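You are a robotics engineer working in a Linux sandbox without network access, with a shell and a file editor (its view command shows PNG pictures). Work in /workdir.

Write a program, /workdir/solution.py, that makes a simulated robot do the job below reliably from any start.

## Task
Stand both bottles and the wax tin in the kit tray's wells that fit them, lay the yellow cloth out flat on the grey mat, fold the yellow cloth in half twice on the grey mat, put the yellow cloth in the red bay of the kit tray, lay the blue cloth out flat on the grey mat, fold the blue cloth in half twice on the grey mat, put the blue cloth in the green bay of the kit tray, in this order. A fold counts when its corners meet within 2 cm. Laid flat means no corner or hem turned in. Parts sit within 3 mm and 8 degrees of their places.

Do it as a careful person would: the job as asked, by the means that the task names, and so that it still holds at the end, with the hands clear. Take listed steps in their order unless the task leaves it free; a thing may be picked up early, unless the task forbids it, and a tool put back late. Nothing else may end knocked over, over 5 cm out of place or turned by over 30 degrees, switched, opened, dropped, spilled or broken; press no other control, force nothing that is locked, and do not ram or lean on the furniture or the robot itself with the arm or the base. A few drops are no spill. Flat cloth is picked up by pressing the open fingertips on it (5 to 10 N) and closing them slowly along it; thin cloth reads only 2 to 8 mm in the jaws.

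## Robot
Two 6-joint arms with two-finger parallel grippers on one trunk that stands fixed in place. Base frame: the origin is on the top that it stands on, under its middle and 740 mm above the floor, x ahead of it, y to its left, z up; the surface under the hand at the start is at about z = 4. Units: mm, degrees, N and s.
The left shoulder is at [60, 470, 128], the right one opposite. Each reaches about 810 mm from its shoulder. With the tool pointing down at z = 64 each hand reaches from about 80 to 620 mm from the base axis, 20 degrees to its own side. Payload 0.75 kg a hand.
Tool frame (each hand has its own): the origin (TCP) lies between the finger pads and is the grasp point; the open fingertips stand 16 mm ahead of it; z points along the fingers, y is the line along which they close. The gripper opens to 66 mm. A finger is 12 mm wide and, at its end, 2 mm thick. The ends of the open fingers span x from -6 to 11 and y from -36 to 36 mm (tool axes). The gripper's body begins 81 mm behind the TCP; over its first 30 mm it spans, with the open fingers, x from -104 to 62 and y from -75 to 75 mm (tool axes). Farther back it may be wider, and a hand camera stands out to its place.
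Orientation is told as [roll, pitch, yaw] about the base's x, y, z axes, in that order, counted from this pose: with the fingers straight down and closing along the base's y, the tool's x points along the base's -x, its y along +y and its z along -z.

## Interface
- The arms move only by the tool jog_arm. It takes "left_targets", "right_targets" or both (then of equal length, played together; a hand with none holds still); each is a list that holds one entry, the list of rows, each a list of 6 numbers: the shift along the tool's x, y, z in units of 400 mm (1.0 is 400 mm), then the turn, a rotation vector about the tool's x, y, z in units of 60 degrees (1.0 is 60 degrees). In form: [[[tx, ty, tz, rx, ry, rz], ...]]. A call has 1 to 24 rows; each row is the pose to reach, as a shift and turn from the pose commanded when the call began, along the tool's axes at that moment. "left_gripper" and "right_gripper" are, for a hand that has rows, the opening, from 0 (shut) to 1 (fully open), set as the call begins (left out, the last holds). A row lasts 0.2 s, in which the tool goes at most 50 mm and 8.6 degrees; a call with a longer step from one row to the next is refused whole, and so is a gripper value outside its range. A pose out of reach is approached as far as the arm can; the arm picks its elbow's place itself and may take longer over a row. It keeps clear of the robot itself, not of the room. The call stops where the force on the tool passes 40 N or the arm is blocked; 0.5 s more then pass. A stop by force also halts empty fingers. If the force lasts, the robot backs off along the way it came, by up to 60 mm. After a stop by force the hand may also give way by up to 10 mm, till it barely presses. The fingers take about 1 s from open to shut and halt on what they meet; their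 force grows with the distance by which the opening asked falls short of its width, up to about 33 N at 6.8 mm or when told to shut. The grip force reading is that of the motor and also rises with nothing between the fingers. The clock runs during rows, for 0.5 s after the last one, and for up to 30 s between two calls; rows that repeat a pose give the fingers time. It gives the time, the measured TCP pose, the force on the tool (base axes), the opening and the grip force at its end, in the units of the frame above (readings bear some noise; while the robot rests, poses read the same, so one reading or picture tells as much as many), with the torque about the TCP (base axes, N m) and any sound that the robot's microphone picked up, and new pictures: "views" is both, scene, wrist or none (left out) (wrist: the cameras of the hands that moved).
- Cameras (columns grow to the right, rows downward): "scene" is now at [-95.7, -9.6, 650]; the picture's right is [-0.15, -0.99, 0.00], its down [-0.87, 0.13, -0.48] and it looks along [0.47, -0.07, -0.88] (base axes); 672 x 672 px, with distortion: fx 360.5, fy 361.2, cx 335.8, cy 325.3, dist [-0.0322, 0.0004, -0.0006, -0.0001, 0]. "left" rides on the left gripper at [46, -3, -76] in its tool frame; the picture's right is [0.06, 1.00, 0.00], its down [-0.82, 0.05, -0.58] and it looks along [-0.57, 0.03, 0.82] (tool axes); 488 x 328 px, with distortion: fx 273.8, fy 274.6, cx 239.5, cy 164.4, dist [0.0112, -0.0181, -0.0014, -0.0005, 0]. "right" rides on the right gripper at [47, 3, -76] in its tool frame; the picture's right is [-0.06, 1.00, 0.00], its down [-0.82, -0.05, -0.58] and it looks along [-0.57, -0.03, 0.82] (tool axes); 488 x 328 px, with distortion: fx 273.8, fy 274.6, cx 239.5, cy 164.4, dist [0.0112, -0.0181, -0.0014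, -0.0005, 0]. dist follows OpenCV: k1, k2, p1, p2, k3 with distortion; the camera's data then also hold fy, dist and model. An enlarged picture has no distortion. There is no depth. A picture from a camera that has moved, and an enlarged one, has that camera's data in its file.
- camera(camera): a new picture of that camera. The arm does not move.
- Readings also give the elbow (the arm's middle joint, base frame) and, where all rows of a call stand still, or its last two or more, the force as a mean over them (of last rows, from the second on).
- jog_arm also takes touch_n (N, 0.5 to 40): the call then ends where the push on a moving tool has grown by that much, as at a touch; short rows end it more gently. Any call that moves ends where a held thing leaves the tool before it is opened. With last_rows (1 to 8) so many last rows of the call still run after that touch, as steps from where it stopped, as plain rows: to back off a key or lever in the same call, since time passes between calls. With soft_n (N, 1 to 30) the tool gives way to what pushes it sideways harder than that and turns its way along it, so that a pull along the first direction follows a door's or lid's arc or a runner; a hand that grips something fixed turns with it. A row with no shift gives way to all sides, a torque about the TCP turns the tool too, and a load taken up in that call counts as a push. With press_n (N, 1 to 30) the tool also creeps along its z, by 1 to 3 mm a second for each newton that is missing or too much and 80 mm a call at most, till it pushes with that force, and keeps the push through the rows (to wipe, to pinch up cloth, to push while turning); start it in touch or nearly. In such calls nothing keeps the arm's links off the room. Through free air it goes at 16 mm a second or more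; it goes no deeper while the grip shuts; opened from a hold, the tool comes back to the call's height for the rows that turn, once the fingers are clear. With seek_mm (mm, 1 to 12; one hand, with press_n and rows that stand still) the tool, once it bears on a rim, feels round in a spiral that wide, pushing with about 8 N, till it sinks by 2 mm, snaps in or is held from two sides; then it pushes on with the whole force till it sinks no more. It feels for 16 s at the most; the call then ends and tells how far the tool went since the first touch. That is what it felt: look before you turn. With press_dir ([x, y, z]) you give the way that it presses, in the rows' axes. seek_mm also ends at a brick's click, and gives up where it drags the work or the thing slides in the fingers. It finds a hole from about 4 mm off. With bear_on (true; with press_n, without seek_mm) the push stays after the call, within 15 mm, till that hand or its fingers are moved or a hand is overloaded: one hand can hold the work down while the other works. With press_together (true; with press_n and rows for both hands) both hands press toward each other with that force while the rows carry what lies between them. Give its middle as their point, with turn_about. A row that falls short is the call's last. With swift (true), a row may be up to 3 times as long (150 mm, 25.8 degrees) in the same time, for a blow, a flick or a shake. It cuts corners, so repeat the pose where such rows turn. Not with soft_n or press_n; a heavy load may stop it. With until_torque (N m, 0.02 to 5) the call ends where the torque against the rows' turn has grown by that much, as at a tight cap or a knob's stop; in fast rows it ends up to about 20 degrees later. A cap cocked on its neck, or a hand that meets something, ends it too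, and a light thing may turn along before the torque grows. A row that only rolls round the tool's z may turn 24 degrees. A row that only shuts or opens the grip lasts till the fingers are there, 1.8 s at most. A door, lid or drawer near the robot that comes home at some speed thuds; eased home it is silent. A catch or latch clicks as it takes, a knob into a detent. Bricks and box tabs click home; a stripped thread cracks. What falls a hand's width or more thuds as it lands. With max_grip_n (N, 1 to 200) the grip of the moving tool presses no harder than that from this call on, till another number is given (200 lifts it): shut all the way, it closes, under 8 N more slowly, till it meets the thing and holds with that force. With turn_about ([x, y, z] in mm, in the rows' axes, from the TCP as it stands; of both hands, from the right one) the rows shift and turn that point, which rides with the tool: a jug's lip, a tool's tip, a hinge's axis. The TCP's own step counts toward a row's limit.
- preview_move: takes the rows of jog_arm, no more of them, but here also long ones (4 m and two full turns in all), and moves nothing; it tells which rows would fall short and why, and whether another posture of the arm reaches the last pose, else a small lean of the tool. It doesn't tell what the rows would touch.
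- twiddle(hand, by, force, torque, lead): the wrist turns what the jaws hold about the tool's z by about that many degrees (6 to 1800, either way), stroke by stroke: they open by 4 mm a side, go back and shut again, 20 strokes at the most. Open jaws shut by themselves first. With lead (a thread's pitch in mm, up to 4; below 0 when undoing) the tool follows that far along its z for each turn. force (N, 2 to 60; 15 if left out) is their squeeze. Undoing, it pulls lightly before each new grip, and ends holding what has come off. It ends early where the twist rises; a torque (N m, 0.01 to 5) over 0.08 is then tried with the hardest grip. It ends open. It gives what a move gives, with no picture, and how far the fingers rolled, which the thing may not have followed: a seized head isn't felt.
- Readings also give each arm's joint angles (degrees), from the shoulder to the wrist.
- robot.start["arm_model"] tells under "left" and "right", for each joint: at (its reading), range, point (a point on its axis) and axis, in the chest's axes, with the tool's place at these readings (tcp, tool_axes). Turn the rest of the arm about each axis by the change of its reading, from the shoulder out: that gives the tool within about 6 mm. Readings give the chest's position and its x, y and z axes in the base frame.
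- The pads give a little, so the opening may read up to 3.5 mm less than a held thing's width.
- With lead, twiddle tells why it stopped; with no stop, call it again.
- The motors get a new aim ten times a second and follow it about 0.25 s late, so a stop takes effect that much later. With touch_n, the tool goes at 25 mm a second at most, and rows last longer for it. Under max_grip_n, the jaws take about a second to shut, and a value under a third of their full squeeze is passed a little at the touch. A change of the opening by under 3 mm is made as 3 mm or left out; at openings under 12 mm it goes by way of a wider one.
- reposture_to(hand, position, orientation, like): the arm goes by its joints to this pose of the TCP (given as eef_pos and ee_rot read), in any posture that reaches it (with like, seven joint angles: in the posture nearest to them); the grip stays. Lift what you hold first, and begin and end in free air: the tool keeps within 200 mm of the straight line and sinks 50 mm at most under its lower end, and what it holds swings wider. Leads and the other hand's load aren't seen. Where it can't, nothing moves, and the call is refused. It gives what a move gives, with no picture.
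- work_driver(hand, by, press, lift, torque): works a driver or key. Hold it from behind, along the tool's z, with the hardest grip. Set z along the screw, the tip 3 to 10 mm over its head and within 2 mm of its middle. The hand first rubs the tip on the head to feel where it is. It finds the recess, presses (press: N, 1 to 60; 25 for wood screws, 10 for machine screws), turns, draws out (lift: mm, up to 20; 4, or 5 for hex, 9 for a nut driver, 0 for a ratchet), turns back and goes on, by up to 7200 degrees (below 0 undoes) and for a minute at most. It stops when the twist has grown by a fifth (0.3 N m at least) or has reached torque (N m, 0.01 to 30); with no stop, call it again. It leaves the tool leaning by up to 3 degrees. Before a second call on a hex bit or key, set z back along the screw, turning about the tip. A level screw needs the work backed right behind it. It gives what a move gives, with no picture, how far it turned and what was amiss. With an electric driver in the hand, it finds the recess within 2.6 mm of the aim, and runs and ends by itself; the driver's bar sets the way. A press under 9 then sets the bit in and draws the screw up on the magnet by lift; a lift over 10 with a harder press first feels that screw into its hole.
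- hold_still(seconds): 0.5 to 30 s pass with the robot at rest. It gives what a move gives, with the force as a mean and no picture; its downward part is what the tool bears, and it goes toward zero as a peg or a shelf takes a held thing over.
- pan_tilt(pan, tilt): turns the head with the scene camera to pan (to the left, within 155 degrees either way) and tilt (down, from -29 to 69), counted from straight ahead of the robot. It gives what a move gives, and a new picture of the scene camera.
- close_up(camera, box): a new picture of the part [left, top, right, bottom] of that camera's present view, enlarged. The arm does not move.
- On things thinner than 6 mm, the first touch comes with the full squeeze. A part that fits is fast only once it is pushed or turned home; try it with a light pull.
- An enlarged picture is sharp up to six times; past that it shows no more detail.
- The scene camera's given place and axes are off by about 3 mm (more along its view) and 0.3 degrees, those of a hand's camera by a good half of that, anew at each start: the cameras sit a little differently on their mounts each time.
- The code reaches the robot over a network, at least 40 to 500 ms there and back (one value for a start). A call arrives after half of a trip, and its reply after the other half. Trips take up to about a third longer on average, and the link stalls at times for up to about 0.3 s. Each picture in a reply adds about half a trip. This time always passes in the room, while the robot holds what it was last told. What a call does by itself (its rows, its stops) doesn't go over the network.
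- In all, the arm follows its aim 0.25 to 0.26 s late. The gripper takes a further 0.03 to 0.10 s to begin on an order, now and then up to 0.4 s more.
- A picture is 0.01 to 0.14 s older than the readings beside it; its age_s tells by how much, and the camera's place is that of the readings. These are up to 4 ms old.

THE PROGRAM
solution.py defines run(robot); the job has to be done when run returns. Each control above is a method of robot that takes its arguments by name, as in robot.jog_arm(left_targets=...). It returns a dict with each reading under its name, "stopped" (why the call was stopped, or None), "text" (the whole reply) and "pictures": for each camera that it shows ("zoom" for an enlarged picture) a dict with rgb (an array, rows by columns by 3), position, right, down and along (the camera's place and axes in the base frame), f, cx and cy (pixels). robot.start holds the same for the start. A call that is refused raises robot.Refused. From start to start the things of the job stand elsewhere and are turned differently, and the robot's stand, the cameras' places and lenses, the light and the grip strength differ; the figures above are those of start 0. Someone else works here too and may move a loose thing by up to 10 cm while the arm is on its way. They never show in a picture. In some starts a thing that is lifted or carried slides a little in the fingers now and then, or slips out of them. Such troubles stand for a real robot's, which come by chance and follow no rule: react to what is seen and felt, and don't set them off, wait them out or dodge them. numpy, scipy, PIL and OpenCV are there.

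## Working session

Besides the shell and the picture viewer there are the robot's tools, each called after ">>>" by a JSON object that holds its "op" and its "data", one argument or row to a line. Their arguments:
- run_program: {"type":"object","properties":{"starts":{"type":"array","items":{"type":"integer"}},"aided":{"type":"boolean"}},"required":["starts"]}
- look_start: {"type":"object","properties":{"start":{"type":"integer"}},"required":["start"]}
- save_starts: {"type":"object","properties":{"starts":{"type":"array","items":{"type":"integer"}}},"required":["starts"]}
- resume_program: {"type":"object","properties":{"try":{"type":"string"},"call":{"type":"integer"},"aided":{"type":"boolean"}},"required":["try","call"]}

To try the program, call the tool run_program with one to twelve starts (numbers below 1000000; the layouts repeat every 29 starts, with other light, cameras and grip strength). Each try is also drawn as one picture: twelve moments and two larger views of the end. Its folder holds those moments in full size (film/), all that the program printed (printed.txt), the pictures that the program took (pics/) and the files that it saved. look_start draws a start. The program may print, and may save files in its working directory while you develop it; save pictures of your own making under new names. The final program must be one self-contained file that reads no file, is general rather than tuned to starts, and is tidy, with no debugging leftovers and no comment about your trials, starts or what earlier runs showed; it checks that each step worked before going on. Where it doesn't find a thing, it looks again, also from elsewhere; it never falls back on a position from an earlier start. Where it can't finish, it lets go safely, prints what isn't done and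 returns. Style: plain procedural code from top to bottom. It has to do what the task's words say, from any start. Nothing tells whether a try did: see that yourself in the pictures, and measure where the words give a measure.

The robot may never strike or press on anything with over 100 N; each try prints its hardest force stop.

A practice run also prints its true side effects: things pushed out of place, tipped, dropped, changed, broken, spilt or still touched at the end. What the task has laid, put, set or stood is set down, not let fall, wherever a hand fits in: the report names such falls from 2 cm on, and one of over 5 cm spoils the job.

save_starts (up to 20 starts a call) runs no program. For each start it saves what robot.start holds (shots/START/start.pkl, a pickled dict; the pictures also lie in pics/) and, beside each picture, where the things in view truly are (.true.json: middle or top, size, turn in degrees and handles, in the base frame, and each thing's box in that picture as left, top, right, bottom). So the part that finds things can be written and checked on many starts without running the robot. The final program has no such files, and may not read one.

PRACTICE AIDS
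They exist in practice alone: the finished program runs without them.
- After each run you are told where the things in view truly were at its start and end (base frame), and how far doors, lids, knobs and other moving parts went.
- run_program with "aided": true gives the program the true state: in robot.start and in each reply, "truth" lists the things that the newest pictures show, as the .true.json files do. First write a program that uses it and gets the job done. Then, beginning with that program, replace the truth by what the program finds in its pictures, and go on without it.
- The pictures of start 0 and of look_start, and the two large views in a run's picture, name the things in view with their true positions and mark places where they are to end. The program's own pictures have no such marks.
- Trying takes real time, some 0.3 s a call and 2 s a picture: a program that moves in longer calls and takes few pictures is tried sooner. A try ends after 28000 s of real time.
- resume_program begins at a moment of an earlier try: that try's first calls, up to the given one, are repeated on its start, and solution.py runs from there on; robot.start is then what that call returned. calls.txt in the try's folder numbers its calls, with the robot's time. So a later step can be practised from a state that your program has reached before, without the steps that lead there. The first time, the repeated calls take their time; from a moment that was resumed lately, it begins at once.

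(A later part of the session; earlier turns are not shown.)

```bash
cd /workdir; cat src/p6_spread.py src/p7_fold.py
```

```text
# ---------------------------------------------------------------- spreading a cloth

def bite_of(tip):
    """How far inside and outside a tip the two fingers come down."""
    return (24.0, 10.0) if tip["clean"] > 0.45 else (30.0, 14.0)


def corner_pinches(hand, tip):
    """The ways in which a hand can pinch a tip of the cloth, as (cost, pose), best first."""
    bite = bite_of(tip)
    place = tip["place"] + tip["inward"] * (bite[0] - bite[1]) / 2
    ways = []
    for skew in (0, 25, -25, 50, -50):
        for yaw in heading(tip["inward"]) + skew + np.array([90, -90]):
            for least in (0, 24):
                p = pinch_pose(hand, place, yaw, least)
                if p is not None:
                    ways.append((abs(skew) / 25 + np.linalg.norm(p[4:]) / 30 + abs(p[3] - outward(hand, place)) / 200, p))
    return sorted(ways, key=lambda way: way[0])


def pair_pinch(tips, turns):
    """The cost and the poses at which the two hands can pinch their tips together and then turn by so much; or None."""
    ways = {hand: [(cost, p) for cost, p in corner_pinches(hand, tips[hand])
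                   if abs(p[3] + turns[hand] - outward(hand, state["mat"][:2] + [0, 110 * SIDE[hand]])) < 140] for hand in HANDS}
    for cost, left, right in sorted(((a[0] + b[0], a[1], b[1]) for a in ways["left"] for b in ways["right"]), key=lambda way: way[0]):
        if clearance({"left": left, "right": right}) > 12:
            return cost, {"left": left, "right": right}
    return None


def pair_merit(a, b, size, round_trip):
    """How likely two tips are neighbouring corners of the cloth."""
    far, way = distance(a["place"], b["place"]), unit(b["place"] - a["place"])
    facing_each_other = min(max(side @ way for side in a["sides"]), max(-side @ way for side in b["sides"]))
    merit = a["clean"] * b["clean"] * (0.5 + 0.5 * np.clip((facing_each_other - 0.7) / 0.25, 0, 1))
    walk = abs(wrap(a["index"] - b["index"], round_trip))
    return merit * (0.2 if far > 1.08 * size else np.interp(walk / size, [0.7, 0.92], [0.2, 1]))


def best_pair(shape, tips, size):
    """The best two tips that the hands can take together: (merit, tips, poses), or None."""
    pairs = [(pair_merit(a, b, size, len(shape["outline"])), a, b) for a in tips for b in tips
             if a["place"][1] - b["place"][1] > -0.25 * distance(a["place"], b["place"]) and distance(a["place"], b["place"]) > 100]
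    best = None
    for merit, a, b in sorted(pairs, key=lambda pair: -pair[0])[:10]:
        if best and best[0] > merit:
            break
        way = pair_pinch({"left": a, "right": b}, dict.fromkeys(HANDS, wrap(90 - heading(a["place"] - b["place"]))))
        if way and (not best or merit / (1 + way[0] / 4) > best[0]):
            best = merit / (1 + way[0] / 4), {"left": a, "right": b}, way[1]
    return best


def corner_tips(shape):
    """The corners of a shape's quadrilateral as tips."""
    corners, tips = shape["corners"], []
    for k, corner in enumerate(corners):
        sides = [unit(corners[k - 3] - corner), unit(corners[k - 1] - corner)]
        tips.append({"place": corner, "sides": sides, "inward": unit(sum(sides)), "clean": 1 / (1 + (shape["missing"][k] / 20) ** 2),
                     "index": np.linalg.norm(shape["outline"] - corner, axis=1).argmin()})
    return tips


def hang_and_trail(shape, size):
    """Lift the cloth by one tip so that it falls open, and draw it out across the mat."""
    options = [(tip["clean"] / (1 + cost / 4), hand, tip, p) for tip in shape["tips"] for hand in HANDS
               for cost, p in corner_pinches(hand, tip)[:1]]
    if not options:
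        raise GiveUp("the cloth is out of reach")
    _, hand, tip, p = max(options, key=lambda option: option[0])
    if not pinch({hand: p}, {hand: sum(bite_of(tip))}):
        let_go([hand])
        return []
    mat = state["mat"]
    tail, head = (np.array([215, -110]), np.array([370, 190])) if hand == "left" else (np.array([220, 170]), mat[:2] + [70, -120])
    yaw = outward(hand, head) + wrap(p[3] + heading(tail - head) - heading(tip["inward"]) - outward(hand, head))
    yaw = np.clip(yaw, outward(hand, head) - 110, outward(hand, head) + 110)
    long = 1.36 * size
    move({hand: [shifted(p, [0, 0, 60]), holding_pose(hand, [*(0.8 * p[:2] + 0.2 * tail), long], (p[3] + yaw) / 2),
                 holding_pose(hand, [*tail, long + 20], yaw)]}, pace=30, rest=3)
    move({hand: [holding_pose(hand, [*(tail + share * (head - tail)), z], yaw)
                 for share, z in ((0.2, long - 70), (0.75, 70), (1, 25))]}, pace=25)
    set_down({hand: holding_pose(hand, [*head, surface(head) + 5], yaw)}, {hand: unit(tail - head)})
    return [(head + 10 * unit(head - tail), tip["clean"])]


def through(*steps, **options):
    """Move both hands through steps, each of which holds a pose for each hand."""
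    return move({hand: [step[hand] for step in steps] for hand in steps[0]}, **options)


def stretch_and_lay(shape, tips, poses, size):
    """Lift the cloth by two tips, stretch it between the hands and draw it down on the mat."""
    if not pinch(poses, {hand: sum(bite_of(tips[hand])) for hand in HANDS}):
        let_go(HANDS)
        return []
    mat = state["mat"]
    ends = {hand: tip_of(poses[hand])[:2] for hand in HANDS}
    between, across = (ends["left"] + ends["right"]) / 2, ends["left"] - ends["right"]
    turn, span = wrap(90 - heading(across)), np.linalg.norm(across)
    way = -np.sign(cross(shape["middle"] - between, across))

    def both(middle, z, apart, share=1.0):
        half = apart / 2 * toward(90 - (1 - share) * turn)
        return holding_poses({hand: np.r_[middle + SIDE[hand] * half, z] for hand in HANDS},
                             {hand: poses[hand][3] + share * turn for hand in HANDS})

    over, high = np.array([np.clip(mat[0], 300, 360), mat[1]]), size + 30
    through(*[both(between + share * (over - between), z, span - 16, share)
              for share, z in ((0, 90), (0.25, 190), (0.5, high - 20), (0.75, high), (1, high))], pace=30)
    span = pull_taut() - 4
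    middle = np.array([min(mat[0], 372), max(np.clip(-35, mat[1] - 22, mat[1] + 22), mat[1] + span / 2 - 135)])
    start, end = middle - [way * (size / 2 + 35), 0], middle + [way * (size / 2 - 17), 0]
    print("   SPAN", round(span), "way", way)
    through(both(start - [way * 15, 0], high, span), pace=25, rest=3)
    places = {hand: end + [0, SIDE[hand] * span / 2] for hand in HANDS}
    inwards = {hand: unit([-way, -SIDE[hand]]) for hand in HANDS}

    def laying(z):
        return {hand: laying_pose(hand, np.r_[places[hand], z], poses[hand][3] + turn, inwards[hand], 0) for hand in HANDS}

    downs = laying(MAT_TOP + 5)
    through(*[both(start + share * (end - start), z, span) for share, z in ((0.05, size - 25), (0.25, size - 60), (0.75, 65))], pace=20)
    if clearance(downs) < 10:
        through(both(end, 22, span), pace=20)
        let_go(HANDS)
    else:
        through({hand: shifted(p, [0, 0, 16]) for hand, p in downs.items()}, pace=20)
        set_down(downs, inwards)
    return [(places[hand] - 15 * inwards[hand], tips[hand]["clean"] * (1 if span > size - 70 else 0.4)) for hand in HANDS]


def on_mat(points, margin=0.0):
    mat = state["mat"]
    return np.abs((np.asarray(points) - mat[:2]) @ turn_z(mat[2])[:2, :2]).max() < MAT_SIZE / 2 - margin


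def nearly_flat(shape, size):
    return np.abs(shape["sides"] / size - 1).max() < 0.08 and shape["area"] > 0.88 * size ** 2


def lies_flat(shape, size):
    return (np.abs(shape["sides"] / size - 1).max() < 0.03 and shape["ragged"] < 8 and shape["missing"].max() < 14
            and on_mat(shape["corners"]))


def spread(colour, rounds=8):
    size, known = CLOTH_SIZE[colour], []
    for _ in range(rounds):
        shape = see_cloth(colour)
        if nearly_flat(shape, size):
            return shape
        for tip in shape["tips"]:
            tip["clean"] = max([tip["clean"]] + [0.7 * clean for place, clean in known if distance(place, tip["place"]) < 30])
        pair = best_pair(shape, shape["tips"], size)
        print("   PAIR", pair and ([t["place"].round().tolist() for t in pair[1].values()], round(pair[0], 3)))
        if pair and (known or pair[0] > 0.1):
            known = stretch_and_lay(shape, pair[1], pair[2], size)
        else:
            known = hang_and_trail(shape, size)
    return see_cloth(colour)


# ---------------------------------------------------------------- folding and stowing a cloth

def swing(start, end, share):
    """The point on a fold's arc."""
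    along, up = (1 - np.cos(np.pi * share)) / 2, np.sin(np.pi * share)
    return np.r_[start + along * (end - start), MAT_TOP + 0.42 * distance(start, end) * up]


def edge_at(shape, place, inward):
    """Where the outline crosses the line through place along inward."""
    offset = shape["outline"] - place
    near = (np.abs(cross(inward, offset)) < 6) & (np.abs(offset @ inward) < 30)
    return place + inward * np.median(offset[near] @ inward) if near.any() else place


def fold_across(colour, shape):
    """Lay the far edge on the near one, with both hands."""
    near_left, near_right, far_right, far_left = shape["corners"]
    far, near = unit(far_right - far_left), unit(near_right - near_left)
    inward, back = np.array([far[1], -far[0]]), np.array([-near[1], near[0]])
    depth, outside, aside = 22, 9, 36
    spots = {"left": far_left + aside * far, "right": far_right - aside * far}
    poses = {hand: pinch_pose(hand, edge_at(shape, spots[hand], inward) + inward * (depth - outside) / 2, heading(-far * SIDE[hand])) for hand in HANDS}
    if not pinch(poses, dict.fromkeys(HANDS, depth + outside)):
        let_go(HANDS)
        return False
    starts = {hand: tip_of(state["pressed"][hand])[:2] + inward * (depth + outside) / 2 for hand in HANDS}
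    offsets = {hand: starts[hand] - (far_left + far_right) / 2 for hand in HANDS}
    ends = {hand: (near_left + near_right) / 2 + (offset @ far + OPTION["skew"]) * near + (offset @ inward) * back for hand, offset in offsets.items()}
    arc = [holding_poses({hand: swing(starts[hand], ends[hand], share) for hand in HANDS}, {hand: poses[hand][3] for hand in HANDS})
           for share in (0.12, 0.25, 0.37, 0.5, 0.63, 0.75)]
    downs = {hand: holding_pose(hand, np.r_[ends[hand], MAT_TOP + 7], poses[hand][3]) for hand in HANDS}
    through(*arc, {hand: shifted(p, [0, 0, 20]) for hand, p in downs.items()}, pace=15)
    set_down(downs, dict.fromkeys(HANDS, back))
    return True


def scoop(edges, inwards, roll, depth, mode, force=8, outside=8):
    """Take all layers of an edge."""
    width, poses = depth + outside, {}
    for hand, edge in edges.items():
        place, inward = edge + inwards[hand] * (depth - outside) / 2, inwards[hand]
        yaw = min((heading(inward) + 90, heading(inward) - 90), key=lambda yaw: abs(wrap(yaw - outward(hand, place))))
        poses[hand] = facing(hand, tip_pose(np.r_[place, MAT_TOP + width / 2 * np.sin(np.radians(roll))], yaw, roll * inward))
    travel({hand: shifted(p, [0, 0, 70]) for hand, p in poses.items()}, dict.fromkeys(poses, width))
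    descend(poses, (32, 14, -2))
    press(poses, 3, force=force)
    state["pressed"] = pressed = {hand: where(hand) for hand in poses}
    sink = np.sin(np.radians(roll))
    if mode == "plain":
        press(poses, 2, dict.fromkeys(poses, 0), force=force)
    elif mode == "follow":
        follow({hand: [shifted(state["aim"][hand], np.r_[(width / 2 + 4) * inwards[hand], -sink * width / 2 - 2] * share) for share in (0.7, 1, 1)]
                for hand in poses}, dict.fromkeys(poses, 0), press_n=force)
    elif mode == "staged":
        for opening in ((width + 14) / 2, 14, 0):
            paths = {}
            for hand in poses:
                gone = (where(hand) - pressed[hand])[:2] @ inwards[hand]
                paths[hand] = [shifted(where(hand), np.r_[((width - opening) / 2 - gone + 2) * inwards[hand], -sink * (gap(hand) - opening) / 2 - 1])]
            follow(paths, dict.fromkeys(poses, opening), press_n=force)
    stay(poses, 1, views=OPTION.get("views"))
    return holds(poses)


def fold_along(colour, shape):
    """Lay the right end of the folded cloth on its left end."""
    near_left, near_right, far_right, far_left = shape["corners"]
    start, end = near_right + 0.42 * (far_right - near_right), near_left + 0.42 * (far_left - near_left)
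    way = unit(end - start)
    roll, depth, mode = OPTION["scoop"]
    if not scoop({"right": edge_at(shape, start, way)}, {"right": way}, roll, depth, mode):
        let_go(["right"])
        return False
    held = tip_of(where("right"))[:2]
    depth = (held - start) @ way
    start, end, yaw = held, held + way * (distance(start, end) - 2 * depth), state["aim"]["right"][3]
    arc = [holding_pose("right", swing(start, end, share), yaw) for share in (0.12, 0.25, 0.37, 0.5, 0.63, 0.75)]
    down = holding_pose("right", np.r_[end, MAT_TOP + 10], yaw)
    move({"right": arc[:4]}, pace=15, views="wrist")
    scene_zoom(np.insert(shape["corners"], 2, 0, 1))
    tell(colour + " cloth")
    move({"right": arc[4:] + [shifted(down, [0, 0, 20])]}, pace=15)
    set_down({"right": down}, {"right": -way})
    return True


def stow(colour, shape, felt):
    """Take the folded cloth by its spine and draw it into its bay."""
    near_left, near_right, far_right, far_left = shape["corners"]
    spine, along = (near_right + far_right) / 2, unit(far_right - near_right)
    inward = np.array([-along[1], along[0]])
    if not scoop({"right": edge_at(shape, spine, inward)}, {"right": inward}, *OPTION["scoop"]):
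        let_go(["right"])
        return False
    held, tray = tip_of(where("right"))[:2], state["tray"]
    back = toward(tray[2] + 90)
    end = placed(BAYS[felt], tray) - back * ((shape["corners"].mean(0) - held) @ inward - 4)
    yaw = state["aim"]["right"][3] + wrap(heading(back) - heading(inward))
    if OPTION["lift"]:
        route = [np.r_[held + 10 * inward, 60], np.r_[held + 30 * inward, 150], np.r_[end + 230 * back, 150], np.r_[end + 200 * back, 90]]
    else:
        route = [np.r_[held - 10 * inward, 35]]
    route += [np.r_[end + 170 * back, 48], np.r_[end + 50 * back, 48]]
    down = facing("right", tip_pose(np.r_[end, TRAY_FLOOR + 10], yaw, -15 * back))
    move({"right": [holding_pose("right", point, yaw) for point in route[:-1]]}, pace=20)
    scene_zoom(np.insert([end + 300 * back, end - 50 * back], 2, 0, 1))
    move({"right": [holding_pose("right", route[-1], yaw), shifted(down, [0, 0, 16])]}, pace=20)
    set_down({"right": down}, {"right": back})
    return True
```

```bash
cd /workdir; cat src/p2_sight.py
```

```text
# ---------------------------------------------------------------- cameras

def project(camera, points):
    offset = np.asarray(points, float) - camera["position"]
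    depth = np.maximum(offset @ camera["along"], 1.0)
    x, y = offset @ camera["right"] / depth, offset @ camera["down"] / depth
    if "dist" in camera:
        k1, k2, p1, p2, k3 = camera["dist"]
        r = np.minimum(x * x + y * y, 2.5)
        swell = 1 + r * (k1 + r * (k2 + r * k3))
        x, y = (x * swell + 2 * p1 * x * y + p2 * (r + 2 * x * x),
                y * swell + 2 * p2 * x * y + p1 * (r + 2 * y * y))
    return np.stack([camera["cx"] + camera["f"] * x, camera["cy"] + camera.get("fy", camera["f"]) * y], -1)


def rays(camera, pixels):
    pixels = np.asarray(pixels, float)
    lens = np.array([[camera["f"], 0, camera["cx"]], [0, camera.get("fy", camera["f"]), camera["cy"]], [0, 0, 1]])
    flat = cv2.undistortPoints(pixels.reshape(-1, 1, 2), lens, np.asarray(camera.get("dist", np.zeros(5)), float))
    flat = flat.reshape(pixels.shape)
    return flat[..., :1] * camera["right"] + flat[..., 1:] * camera["down"] + camera["along"]


def on_plane(camera, pixels, z):
    """The points at height z that the pixels show."""
    way = rays(camera, pixels)
    return camera["position"] + way * ((z - camera["position"][2]) / way[..., 2])[..., None]


def sample(image, pixels, method=cv2.INTER_LINEAR):
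    pixels = np.clip(pixels, -1e4, 1e4).astype(np.float32)
    return cv2.remap(image, pixels[..., 0], pixels[..., 1], method)


def grid(low, high, z, step):
    """Points of a level rectangle: rows run along x, columns along y."""
    x, y = np.meshgrid(np.arange(low[0], high[0], step), np.arange(low[1], high[1], step), indexing="ij")
    return np.stack([x, y, np.full(x.shape, float(z))], -1)


def nudged(camera, by):
    """The camera shifted by by[:3] and turned by by[3:]."""
    turn = turn_by(by[3:6])
    return dict(camera, position=camera["position"] + by[:3], **{k: turn @ camera[k] for k in ("right", "down", "along")})


def scene_picture():
    return nudged(state["robot"].camera(camera="scene")["pictures"]["scene"], state["scene error"])


def scene_zoom(points, margin=12):
    """An enlarged scene picture that shows all these points."""
    pixels = project(state["scene"], points).reshape(-1, 2)
    size = min(max(np.ptp(pixels, axis=0).max() + 2 * margin, 112), 660)
    corner = np.clip((pixels.min(0) + pixels.max(0) - size) / 2, 0, 671 - size)
    box = [int(v) for v in np.r_[corner, corner + size]]
    return nudged(state["robot"].close_up(camera="scene", box=box)["pictures"]["zoom"], state["scene error"])


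def hand_view(hand, picture):
    """A hand camera's picture, with the joint readings and the camera's nominal place in the tool."""
    place, axes = read_tool(hand)
    mount = dict(picture, position=axes.T @ (picture["position"] - place),
                 **{k: axes.T @ picture[k] for k in ("right", "down", "along")})
    return {"hand": hand, "joints": read_joints(hand), "mount": mount}


def view_camera(view, errors=None):
    """The true camera of a hand view."""
    errors = state["arm"][view["hand"]]["errors"] if errors is None else errors
    place, axes = true_tool(view["hand"], view["joints"], errors)
    mount = nudged(view["mount"], errors[11:17])
    return dict(mount, position=place + axes @ mount["position"],
                **{k: axes @ mount[k] for k in ("right", "down", "along")})


def wrist_camera(hand):
    """The true camera of the hand's picture in the last reply."""
    return view_camera(hand_view(hand, state["reply"]["pictures"][hand]))


def finger_mask(view):
    """The pixels of a hand view that its open fingers may hide."""
    mount = view["mount"]
    mask = np.zeros(mount["rgb"].shape[:2], np.uint8)
    for side in (-1, 1):
        outline = [[11, 29, 21], [-10, 29, 21], [-24, 33, -40], [-40, 33, -62], [-30, 90, -70], [15, 75, -22]]
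        cv2.fillPoly(mask, [project(mount, np.array(outline) * [1, side, 1]).astype(np.int32)], 1)
    return mask


# ---------------------------------------------------------------- colours

GREY, WOOD, RED, GREEN = 1, 2, 3, 4


def balanced(camera):
    """The picture without its colour cast, and its hue (degrees), saturation and value."""
    image = cv2.GaussianBlur(camera["rgb"].astype(np.float32), (0, 0), 0.6) + 1
    some = image[::4, ::4].reshape(-1, 3)
    top = some.max(1)
    greys = some[(top - some.min(1) < 0.25 * top) & (top > 45) & (top < 245)]
    if len(greys) > 100:
        cast = np.median(greys / greys.mean(1, keepdims=True), 0) / [0.99, 0.99, 1.02]
        image = image / cast.astype(np.float32)
    return image, *cv2.split(cv2.cvtColor(image / 255, cv2.COLOR_RGB2HSV))


def materials(camera):
    image, hue, saturation, value = balanced(camera)
    labels = np.zeros(hue.shape, np.uint8)
    labels[saturation < 0.28] = GREY
    labels[(hue > 15) & (hue < 40) & (saturation > 0.3) & (value > 0.2)] = WOOD
    labels[((hue > 330) | (hue < 5)) & (saturation > 0.3) & (value > 0.15)] = RED
    labels[(hue > 110) & (hue < 175) & (saturation > 0.2) & (value > 0.15)] = GREEN
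    return image, labels


def biggest(mask):
    count, labels, stats, _ = cv2.connectedComponentsWithStats(mask.astype(np.uint8))
    return labels == 1 + stats[1:, cv2.CC_STAT_AREA].argmax() if count > 1 else np.zeros(mask.shape, bool)


def opened(mask, size):
    disc = cv2.getStructuringElement(cv2.MORPH_ELLIPSE, (size, size))
    return cv2.morphologyEx(mask.astype(np.uint8), cv2.MORPH_OPEN, disc) > 0


# ---------------------------------------------------------------- the mat and the tray as landmarks

MAT_SIZE, MAT_TOP = 330.0, 4.0
TRAY_SIZE, TRAY_TOP, TRAY_FLOOR = (360.0, 256.0), 23.0, 5.0
BAY_SIZE = (171.0, 177.0)
BAYS = {RED: (-88.5, 33.5), GREEN: (88.5, 33.5)}
EDGE_CONTRAST = {GREY: (0.33, 0.33, 0.33), WOOD: (1, 0, -1), RED: (0, 1, -0.6), GREEN: (1, -0.8, 0)}


def box_edges(middle, size, top, foot, material, hollow=False):
    """Points round a box or a recess. Each is x, y, the way out of the solid, top, foot and material."""
    corners = np.array([[1, 1], [-1, 1], [-1, -1], [1, -1], [1, 1]]) * np.array(size) / 2 + middle
    points = []
    for a, b in zip(corners[:-1], corners[1:]):
        along, margin = unit(b - a), 18 if hollow else 8
        out = np.array([along[1], -along[0]]) * (-1 if hollow else 1)
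        for p in np.linspace(a + margin * along, b - margin * along, int(distance(a, b) / 9)):
            points.append([*p, *out, top, foot, material])
    return np.array(points)


MAT_EDGES = box_edges((0, 0), (MAT_SIZE, MAT_SIZE), MAT_TOP, MAT_TOP - 1, GREY)
TRAY_EDGES = np.vstack([box_edges((0, 0), TRAY_SIZE, TRAY_TOP, 0, WOOD)]
                       + [box_edges(BAYS[felt], BAY_SIZE, TRAY_TOP, TRAY_FLOOR, felt, True) for felt in BAYS])


def placed(points, spot):
    """Points given in the frame of a thing that lies at spot (x, y, turn)."""
    return np.asarray(points, float) @ turn_z(spot[2])[:2, :2].T + spot[:2]


def landmarks(mat, tray):
    return np.vstack([np.c_[placed(edges[:, :2], spot), placed(edges[:, 2:4], [0, 0, spot[2]]), edges[:, 4:]]
                      for edges, spot in ((MAT_EDGES, mat), (TRAY_EDGES, tray))])


def outline_points(edges, camera):
    """Where the colour changes at each edge point: at the foot if the wall faces the camera, else at the top."""
    facing = ((camera["position"][:2] - edges[:, :2]) * edges[:, 2:4]).sum(1) > 0
    return np.c_[edges[:, :2], np.where(facing, edges[:, 5], edges[:, 4])]


def find_edges(camera, image, labels, edges, width, hidden=None):
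    """Look for each edge point within width pixels. Returns those found, their pixels and their normals."""
    points = outline_points(edges, camera)
    out = np.c_[edges[:, 2:4], np.zeros(len(edges))]
    pixels = project(camera, points)
    along = project(camera, points + np.cross(out, [0, 0, 1])) - pixels
    normals = np.c_[along[:, 1], -along[:, 0]] / (np.linalg.norm(along, axis=1)[:, None] + 1e-9)
    normals *= np.sign((normals * (project(camera, points + out) - pixels)).sum(1))[:, None]
    steps = np.arange(-width - 3, width + 3.01, 0.5)
    probes = pixels[:, None] + steps[None, :, None] * normals[:, None]
    visible = np.ones(labels.shape, np.uint8) if hidden is None else 1 - hidden
    seen = sample(cv2.erode(visible, np.ones((3, 3)), borderValue=0), probes, cv2.INTER_NEAREST) > 0
    colours, kinds = sample(image, probes), sample(labels, probes, cv2.INTER_NEAREST)
    material = edges[:, 6].astype(int)[:, None]
    level = (colours * np.array([EDGE_CONTRAST[m] for m in material[:, 0]])[:, None]).sum(2)
    drop = level[:, 5:-7] - level[:, 7:-5]
    inner, outer = kinds[:, 1:-11], kinds[:, 11:-1]
    fits = np.select([material == GREY, material == WOOD],
                     [(inner == GREY) & (outer == GREY) & (level[:, 1:-11] > 1.3 * level[:, 11:-1]),
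                      (inner == WOOD) & (outer <= GREY)], (inner == WOOD) & (outer == material))
    score = np.where(fits & seen[:, :-12] & seen[:, 12:], drop, 0)
    row, best = np.arange(len(edges)), score.argmax(1).clip(1, score.shape[1] - 2)
    before, peak, after = drop[row, best - 1], drop[row, best], drop[row, best + 1]
    offset = steps[6:-6][best] + 0.25 * (before - after) / np.minimum(before - 2 * peak + after, -1e-6)
    sight = points - camera["position"]
    found = ((score[row, best] > 4) & (peak >= before) & (peak >= after)
             & (sight @ camera["along"] > 0.55 * np.linalg.norm(sight, axis=1)))
    return found, (pixels + normals * offset[:, None])[found], normals[found]


def fit_landmarks(pictures, model, guess, spread, widths):
    """Fit the numbers that model turns into (cameras, edges) so that the edges match the pictures.

    pictures holds (image, labels, hidden) for each camera, spread how far each number may be from its guess.
    Returns the numbers and the count of edge points that agree with them.
    """
    numbers, spread = np.r_[guess, 0.0], np.r_[spread, 0.3]
    for width in widths:
        cameras, edges = model(numbers)
        matches = [find_edges(camera, image, labels, edges, width, hidden)
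                   for camera, (image, labels, hidden) in zip(cameras, pictures)]
        scale = max(0.4, width / 8)

        def misfit(x):
            cameras, edges = model(x)
            miss = np.concatenate([((project(camera, outline_points(edges[found], camera)) - pixels) * normals).sum(1)
                                   for camera, (found, pixels, normals) in zip(cameras, matches)]) + x[-1]
            return np.r_[np.sign(miss) * np.sqrt(np.log1p((miss / scale) ** 2)) / 3, (x - np.r_[guess, 0]) / spread]

        fit = least_squares(misfit, numbers, x_scale=spread, max_nfev=12)
        numbers = fit.x
    return numbers[:-1], int((np.abs(fit.fun[:-len(numbers)]) < 0.4).sum())


def rough_landmarks(camera):
    """Places of the mat and the tray from their colours alone, or None."""
    image, labels = materials(camera)
    points = grid((40, -700), (720, 450), MAT_TOP, 2.0)
    pixels = project(camera, points)
    kinds, light = sample(labels, pixels, cv2.INTER_NEAREST), sample(image, pixels).mean(2)
    bays = [points[biggest(opened(kinds == felt, 5))][:, :2] for felt in (RED, GREEN)]
    table = np.median(light[kinds == GREY])
    bright = biggest(opened((kinds == GREY) & (light > 1.45 * table), 15))
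    if min(len(bays[0]), len(bays[1])) < 2500 or bright.sum() < 12000:
        return None
    middle, _, turn = cv2.minAreaRect(points[bright][:, :2].astype(np.float32))
    red, green = bays[0].mean(0), bays[1].mean(0)
    tray_turn = heading(green - red)
    tray = placed([0, -BAYS[RED][1]], np.r_[(red + green) / 2, tray_turn])
    return np.r_[middle, wrap(turn, 90)], np.r_[tray, tray_turn]


def square_of(spot, size, z):
    corners = placed(np.array([[1, 1], [-1, 1], [-1, -1], [1, -1]]) * np.array(size) / 2, spot)
    return np.c_[corners, np.full(4, z)]


def survey():
    """Aim the head, find the mat and the tray, and level the scene camera on them."""
    state["scene error"] = np.zeros(6)
    for pan, tilt in ((-8, 50), (-20, 56), (5, 45)):
        state["reply"] = state["robot"].pan_tilt(pan=pan, tilt=tilt)
        state["scene"] = state["reply"]["pictures"]["scene"]
        rough = rough_landmarks(state["scene"])
        if rough is None:
            continue
        cameras = [scene_zoom(square_of(rough[0], (MAT_SIZE, MAT_SIZE), 0)), scene_zoom(square_of(rough[1], TRAY_SIZE, 0))]
        numbers, agreeing = fit_landmarks(
            [(*materials(camera), None) for camera in cameras],
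            lambda x: ([nudged(camera, x[:6]) for camera in cameras], landmarks(x[6:9], x[9:12])),
            np.r_[np.zeros(6), rough[0], rough[1]], [2, 2, 4, 0.3, 0.3, 0.2, 30, 30, 10, 30, 30, 10], (40, 16, 6, 3))
        if agreeing > 200:
            state["scene error"], state["mat"], state["tray"] = numbers[:6], numbers[6:9], numbers[9:12]
            state["scene"] = nudged(state["scene"], numbers[:6])
            return
    raise GiveUp("the mat and the kit tray were not found")


def locate_tray():
    """The tray is loose: see where it lies now."""
    guess = state["tray"]
    for _ in range(2):
        camera = scene_zoom(square_of(guess, TRAY_SIZE, 0))
        numbers, agreeing = fit_landmarks(
            [(*materials(camera), None)], lambda x: ([camera], landmarks(state["mat"], x)[len(MAT_EDGES):]),
            guess, [30, 30, 10], (30, 12, 6, 3))
        print("   TRAY", numbers - state["tray"], agreeing)
        if agreeing > 90:
            state["tray"] = numbers
            return
        rough = rough_landmarks(scene_picture())
        guess = guess if rough is None else rough[1]


# ---------------------------------------------------------------- calibration of the hands

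ERROR_SPREAD = np.r_[1.0, 1.0, 1.5, 4.0, 3.0, 3.0, 7.0, 7.0, 3.0, 0.2, 0.2, 2.0, 2.0, 2.0, 0.2, 0.2, 0.2]


def gazing(hand, target, yaw, slant, far, roll=0.0):
    """A pose whose camera faces yaw and sees target from far away, slant degrees from straight down."""
    lean = (slant - 35) * toward(yaw) + roll * toward(yaw + 90)
    p = pose((0, 0), 0, yaw, lean)
    mount = state["mount"][hand]
    axes = axes_of(p)
    look = unit(mount["along"] - 0.15 * mount["down"])
    p[:3] = np.asarray(target, float) - far * axes @ look - axes @ mount["position"]
    return facing(hand, p)


def calibration_poses(hand):
    """Views of the mat and the tray from all sides that the hand can reach."""
    mat, tray = np.r_[state["mat"][:2], 0], np.r_[state["tray"][:2], 0]
    if hand == "left":
        wishes = [(mat, 40, 10, 400), (mat + [60, 40, 0], 0, 35, 380), (mat, -50, 30, 420),
                  (mat + [0, -130, 0], -90, 45, 370), (mat + [-90, -60, 0], -130, 20, 340), (mat + [-40, 40, 0], -175, 8, 380)]
    else:
        wishes = [(tray + [0, -40, 0], -50, 15, 300), (tray + [70, -30, 0], 0, 35, 270), (tray + [-50, -30, 0], 60, 20, 280),
                  (mat + [60, -100, 0], 45, 40, 360), (mat + [-40, -80, 0], 100, 25, 370), (tray + [-20, 40, 0], 160, 10, 330)]
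    poses = []
    for target, yaw, slant, far in wishes:
        options = [gazing(hand, target, yaw, slant + more, far - less, roll)
                   for less in (0, 40, 80) for more in (0, 10, -10, 20)
                   for roll in (0, 12 * np.sin(np.radians(outward(hand, target) - yaw)),
                                28 * np.sin(np.radians(outward(hand, target) - yaw)))]
        poses += [p for p in options if p[2] > 165 and reachable(hand, p, 20)][:1]
    return poses


def calibrate_hand(hand):
    """Find how the hand truly lies against its readings, from what its camera sees of the mat and the tray."""
    edges, views = landmarks(state["mat"], state["tray"]), []
    for attempt in range(2):
        for p in calibration_poses(hand):
            travel({hand: shifted(p, [0, 0, 10 * attempt])}, {hand: FULL_GAP})
            stay([hand], 1, views="wrist")
            views.append(hand_view(hand, state["reply"]["pictures"][hand]))
        errors, agreeing = fit_landmarks(
            [(*materials(view["mount"]), finger_mask(view)) for view in views],
            lambda x: ([view_camera(view, x) for view in views], edges), np.zeros(17), ERROR_SPREAD, (40, 20, 8, 4, 3))
        if agreeing > 60 * len(views):
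            state["arm"][hand]["errors"] = errors
            resync(hand)
            park(hand)
            return
    raise GiveUp(f"the {hand} hand could not be calibrated")
```

```bash
cd /workdir; cat dev/build.sh dev/keys.py dev/resume.py dev/common.py dev/harness.py dev/e9.py dev/s.py dev/f.py dev/g.sh; ls runs; ls runs/* | head -40
```

```text
#!/bin/bash
# build.sh [experiment]  -> solution.py with harness
cd /workdir
if [ -n "$1" ]; then cat $(ls src/p*.py | grep -v p9_) "$@" dev/harness.py > solution.py; else cat src/p*.py dev/harness.py > solution.py; fi
python3 -m py_compile solution.py && rm -rf __pycache__; date
python3 dev/check.py
KEYS=[[347.8, 53.5, 211.3], [346.4, 64.4, 211.3], [343.7, 75.5, 211.2], [347.6, 57.9, 211.0], [344.8, 71.9, 211.5], [341.5, 86.9, 211.5], [338.0, 98.7, 211.7], [350.3, 39.3, 210.7], [276.6, 81.3, 274.7], [344.7, 72.7, 211.5], [349.5, 44.7, 211.5], [343.6, 76.1, 235.1], [343.2, 80.1, 211.8], [339.6, 95.1, 257.7], [342.3, 85.5, 211.0], [342.8, 78.4, 211.7], [338.8, 99.3, 254.4], [338.4, 96.8, 212.0], [288.9, 5.4, 211.2], [339.9, 93.2, 211.7], [340.8, 89.8, 211.7], [335.4, 108.7, 212.0], [350.1, 43.6, 211.3], [281.3, 61.4, 266.7], [288.4, 0.8, 211.1], [341.8, 86.4, 212.1], [341.4, 87.4, 211.6], [287.6, 15.2, 211.0], [346.5, 64.1, 211.3], [347.7, 55.8, 210.9], [341.3, 89.1, 211.9], [343.9, 74.8, 211.1], [346.3, 67.0, 211.9], [342.3, 82.0, 211.4], [341.7, 85.6, 211.9], [336.4, 105.7, 254.9], [352.1, 27.9, 211.0], [336.5, 104.1, 251.3], [346.5, 65.1, 211.6], [339.0, 95.9, 211.9]]
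RESUME={}
def setup(robot):
    if robot.start['time']>0:
        key=min(RESUME,key=lambda k:abs(k[0]-robot.start['time'])+abs(k[1]-robot.start['left_eef_pos'][0]))
        state.update(RESUME[key],robot=robot,reply=robot.start); state['resumed']={k:state[k] for k in('mount','scene')}
        for h in HANDS: resync(h)
        print('   RESUMED',state['case'],key,robot.start['time']); return
    wake(robot); park(*HANDS); survey()
    for h in HANDS[::-1]: calibrate_hand(h)
    state['shift']=np.r_[state['mat'][:2]-truth('grey mat')['top'][:2],0]
def which(robot):
    key=[round(v,1) for v in robot.start['left_eef_pos']]
    return KEYS.index(key) if key in KEYS else 0
def own(colour): return np.array(truth(colour+' cloth')['own_corners'])+state['shift']


# ======== dev harness
import pickle as _pk, time as _tm, builtins as _bi, traceback as _tb, sys as _sys
np.set_printoptions(linewidth=200,suppress=True,precision=1)
_LOG=[]; _TXT=open('log.txt','w'); _PICS={}
def print(*a):
    _TXT.write(' '.join(str(x) for x in a)+'\n'); _TXT.flush()
def truth(name):
    for d in _LOG[::-1]:
        for t in d.get('truth') or []:
            if t['name']==name: return t
def _keep(r,what,args):
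    d={k:v for k,v in r.items() if k not in('pictures','text')}
    d['pictures']={}
    for c,p in (r.get('pictures') or {}).items():
        d['pictures'][c]={k:v for k,v in p.items() if k!='rgb'}; d['pictures'][c]['n']=_PICS.get(c,0); _PICS[c]=_PICS.get(c,0)+1
    d['what']=what; d['args']=args; d['wall']=_tm.time()
    d['stack']=[f.name for f in _tb.extract_stack() if f.filename.endswith('solution.py')][2:-2]
    d['state']=_pk.dumps({k:v for k,v in state.items() if k not in('robot','reply','scene','mount')})
    _LOG.append(d); return d
class _Spy:
    def __init__(s,r): s.r=r; s.start=r.start; s.Refused=r.Refused; _keep(r.start,'start',{})
    def __getattr__(s,name):
        def call(**kw):
            t=_tm.time(); r=getattr(s.r,name)(**kw); d=_keep(r,name,kw)
            line=f"#{len(_LOG)-1} {'>'.join(x for x in d['stack'][-5:] if x not in('follow',))} {name if name!='jog_arm' else ''} t={r.get('time')} w={_tm.time()-t:.0f}"
            line+=''.join(f" {c}:{p['n']}" for c,p in d['pictures'].items())
            if name=='jog_arm':
                old=state['reply']; state['reply']=r
                for h in HANDS:
                    if h+'_targets' in kw: line+=f" |{h[0]} n{len(kw[h+'_targets'][0])} {where(h)} F{r[h+'_ft_force']} g{r[h+'_finger_gap']}/{r[h+'_gripper_force']}"
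                state['reply']=old
                if r['stopped']: line+=' STOP '+r['stopped'][:90]
            print(line)
            return r
        return call
def tell(*names):
    for n in names:
        t=truth(n)
        if t: print('   TRUTH',n,t.get('own_corners',t.get('centre')),t.get('lies_open'),t.get('top_z',t.get('tilt')))
_inner=run
def run(robot):
    try: _inner(_Spy(robot))
    except Exception:
        print(_tb.format_exc()); _bi.print(_tb.format_exc()[-300:])
    finally: _pk.dump(_LOG,open('log.pkl','wb'))
def report(colour,shape):
    t=truth(colour+' cloth'); c=np.array(t['own_corners']) if t else np.zeros((4,3))
    D=sorted(round(float(np.linalg.norm(c[i]-c[j]))) for i in range(4) for j in range(i))
    print('   SEEN',colour,'area %.2f'%(shape['area']/CLOTH_SIZE[colour]**2),'sides',shape['sides'].round(),'miss',shape['missing'].round(),'rag %.0f'%shape['ragged'],'| open',t and t['lies_open'],'z',c[:,2],'D',D)
def pat(hand,tip,kind,miss):
    c,d=tip['place'],tip['inward']
    ways=[pinch_pose(hand,c+d*8,heading(d)+a) for a in (90,-90)]; ways=[p for p in ways if p is not None]
    if not ways: return
    p=min(ways,key=lambda p:abs(p[3]-outward(hand,c)))
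    if kind=='out':
        a=shifted(p,np.r_[d*(miss*2+22),12])
        travel({hand:shifted(a,[0,0,60])},{hand:0}); descend({hand:a},(20,0))
        move({hand:[shifted(p,np.r_[d*12,5]),shifted(p,np.r_[-d*5,3])]},pace=7); press([hand],1,force=3,views='wrist')
    else:
        a=shifted(p,d*(miss-2))
        travel({hand:shifted(a,[0,0,60])},{hand:0}); descend({hand:a},(25,10,0)); press([hand],2,force=2)
        move({hand:shifted(state['aim'][hand],d*(miss*1.6+8))},pace=6,press_n=2,views='wrist')
    rise([hand])
def layers(colour,top,place,d):
    c=own(colour); i=[j for j in range(4) if distance(c[j],place)<125]
    t=[j for j in i if j in top]; b=[j for j in i if j not in top]
    return (c[t[0]],c[b[0]]) if t and b else (np.zeros(3),np.zeros(3))
def trial(colour,shape,top,v):
    nl,nr,fr,fl=shape['corners']; d=unit(nr+fr-nl-fl); D={'left':d,'right':-d}
    E={'left':edge_at(shape,nl+0.42*(fl-nl),d),'right':edge_at(shape,nr+0.42*(fr-nr),-d)}
    before={h:layers(colour,top,E[h],D[h]) for h in HANDS}
    scoop(E,D,*v); at={h:where(h) for h in HANDS}; g={h:gap(h) for h in HANDS}
    move({h:shifted(at[h],np.r_[22*D[h],70]) for h in HANDS},pace=14,views='wrist')
    scene_zoom(np.insert(shape['corners'],2,0,1))
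    for h in HANDS:
        t,b=layers(colour,top,E[h],D[h]); t0,b0=before[h]
        print('   TRIAL',colour,*v,h,'over %.0f'%((b0-t0)[:2]@D[h]),'z0 %.0f %.0f'%(t0[2],b0[2]),'went %.0f'%((at[h]-state['pressed'][h])[:2]@D[h]),'at %.0f'%((tip_of(at[h])[:2]-E[h])@D[h]),'gap',g[h],gap(h),'z %.0f %.0f'%(t[2],b[2]),'BOTH' if min(t[2],b[2])>20 else 'TOP' if t[2]>20 else 'NONE')
    downs={h:holding_pose(h,np.r_[tip_of(at[h])[:2],MAT_TOP+7],at[h][3]) for h in HANDS}
    move({h:shifted(downs[h],[0,0,18]) for h in HANDS},pace=14); set_down(downs,D)
def run(robot):
    setup(robot); k=which(robot); colour=('yellow','yellow','blue')[k%3]
    OPTION.update(views='wrist',skew=0,lift=k//3%2,scoop=(6,24,'staged')); print('   CASE',k,colour,OPTION)
    shape=spread(colour,6)
    if not nearly_flat(shape,CLOTH_SIZE[colour]): return
    for i in range(4):
        for kind in ('out','in','out'):
            tip=corner_tips(shape)[i]; c=own(colour); j=np.argmin([distance(p,tip['place']) for p in c]); miss=shape['missing'][i]
            if miss<10 and (kind=='in' or c[j,2]<12): break
            pat(('left','right','right','left')[i],tip,kind,miss)
            new=see_cloth(colour); c2=own(colour)
            print('   PAT',kind,'corner',i,j,'z',c[j,2],c2[j,2],'miss %.0f %.0f'%(miss,new['missing'][i]),'off %.0f %.0f'%(distance(c[j],shape['corners'][i]),distance(c2[j],new['corners'][i])),'moved',np.linalg.norm(new['corners']-shape['corners'],axis=1).round(),'rag %.0f'%new['ragged'])
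            shape=new
    top=list(np.argsort(-own(colour)[:,0])[:2])
    for _ in range(3):
        if fold_across(colour,shape): break
        shape=see_cloth(colour)
    else: return
    V=[(6,24,'staged'),(0,24,'follow'),(12,24,'follow'),(6,34,'staged'),(20,24,'staged'),(6,34,'plain'),(12,34,'follow'),(12,24,'staged')]
    for n in range(4):
        shape=see_cloth(colour,3)
        trial(colour,shape,top,V[(k+2*n+n//2*(k//2%2))%8])
    shape=see_cloth(colour,3)
    if not fold_along(colour,shape): return
    shape=see_cloth(colour,5)
    felt=(RED,GREEN)[k//3%2]
    stow(colour,shape,felt); park(*HANDS)
    scene_zoom(square_of(np.r_[placed(BAYS[felt],state['tray']),0],BAY_SIZE,5)); c=own(colour)
    print('   STOWED',c.tolist(),max(np.linalg.norm(a-b) for a in c for b in c),truth(colour+' cloth')['lies_open'])
import sys; sys.path.insert(0,'/workdir/dev')
from tips import *
# s.py run cols size until [starts]: see_cloth zooms up to the first call under function `until`
n,cols,S,until=sys.argv[1],int(sys.argv[2]),int(sys.argv[3]),sys.argv[4]; starts=sys.argv[5:]
frm=None
if ':' in until: frm,until=until.split(':')
ims=[]
for r in runs(n):
    s=r.split('start')[-1]
    if starts and s not in starts: continue
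    L=log(r); row=[]; last=''; on=not frm
    for i,d in enumerate(L):
        if frm in d['stack']: on=True
        if until in d['stack'] and on: break
        if d['what']=='jog_arm' and 'see_cloth' not in d['stack']: last=([x for x in d['stack'] if x not in('spread','run','do_cloth','fold','finish')] or [''])[0][:9]
        if on and 'zoom' in d['pictures'] and 'survey' not in d['stack'] and ('see_cloth' in d['stack'] or not d['stack'] or os.environ.get('ALL')):
            cam,st=cam_of(d); state.update(st); shift=st.get('shift',np.zeros(3))
            c=max(('yellow','blue'),key=lambda c:cloth_mask(cam,c,np.array([[0,-700,0],[745,-700,0],[745,560,0],[0,560,0.]]))[168:504,168:504].sum())
            sh=cloth_shape(cam,c,5.5,free_table()) if 'spread' in d['stack'] else None
            im=draw(cam,sh,true_of(L,i,c+' cloth'),shift,5.5)
            row.append(label(cv2.resize(im,(S,S),interpolation=cv2.INTER_AREA),f'{s} #{i} {last}'))
    if row: ims+=row+([row[0]*0]*(-len(row)%cols) if not os.environ.get('PACK') else [])
show(ims,cols)
import sys; sys.path.insert(0,'/workdir/dev')
from load import *
# f.py run start stackname cols: all zoom + wrist crops from the first call under that function on
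n,starts,name,cols=sys.argv[1],sys.argv[2].split(','),sys.argv[3],int(sys.argv[4]); kinds=sys.argv[5] if len(sys.argv)>5 else 'zoom,left,right'; most=int(sys.argv[6]) if len(sys.argv)>6 else 99
ims=[]; S=int(sys.argv[7]) if len(sys.argv)>7 else 280
for s in starts:
    r=[r for r in runs(n) if r.split('start')[-1]==s][0]; L=log(r); row=[]; on=False
    for i,d in enumerate(L):
        on=on or name in d['stack'] or name==str(i)
        for c in d['pictures']:
            if on and c in kinds.split(','):
                im=pic(d,c)['rgb']; im=im if c in('zoom','scene') else im[0:260,110:370]
                row.append(label(cv2.resize(im,(S,S),interpolation=cv2.INTER_AREA),f'{s} {c[0]} #{i}'))
    row=row[:most]
    if row: ims+=row+[row[0]*0]*(-len(row)%cols)
show(ims,cols)
#!/bin/bash
# g.sh run pattern
for r in $(ls -d /workdir/runs/$1_* | sort -V); do echo "== ${r##*_}"; grep -E "$2" $r/log.txt | sed 's/^ *//; s/\. / /g; s/\.\]/]/g; s/  */ /g; s/\[ /[/g' | cut -c1-${3:-170}; done
002_start1
004_start0
005_start0
006_start0
007_start1
007_start2
007_start3
007_start4
007_start6
007_start7
008_start1
008_start2
008_start3
008_start4
008_start6
008_start7
009_start1
009_start3
009_start4
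009_start5
009_start6
009_start7
010_start1
010_start8
011_start0
011_start1
011_start2
011_start3
011_start4
011_start5
012_start0
012_start1
012_start2
012_start3
012_start4
012_start5
012_start6
012_start7
013_start10
013_start11
013_start12
013_start13
013_start14
013_start15
013_start16
013_start17
013_start8
013_start9
014_start10
015_start11
016_start0
016_start1
016_start10
016_start11
016_start2
016_start3
016_start4
016_start5
016_start6
016_start7
016_start8
016_start9
017_start1
017_start10
017_start13
017_start14
017_start17
017_start18
017_start24
017_start26
017_start28
017_start4
017_start5
017_start8
018_start1
018_start10
018_start13
018_start14
018_start24
018_start26
018_start28
018_start34
018_start46
018_start49
018_start51
018_start8
runs/002_start1:
pics

runs/004_start0:
calls.txt
film
film.png
log.pkl
pics
printed.txt
solution.py

runs/005_start0:
calls.txt
film
film.png
log.txt
pics
printed.txt
solution.py

runs/006_start0:
calls.txt
film
film.png
log.pkl
log.txt
pics
printed.txt
solution.py

runs/007_start1:
calls.txt
film
film.png
log.txt
pics
printed.txt
solution.py
```

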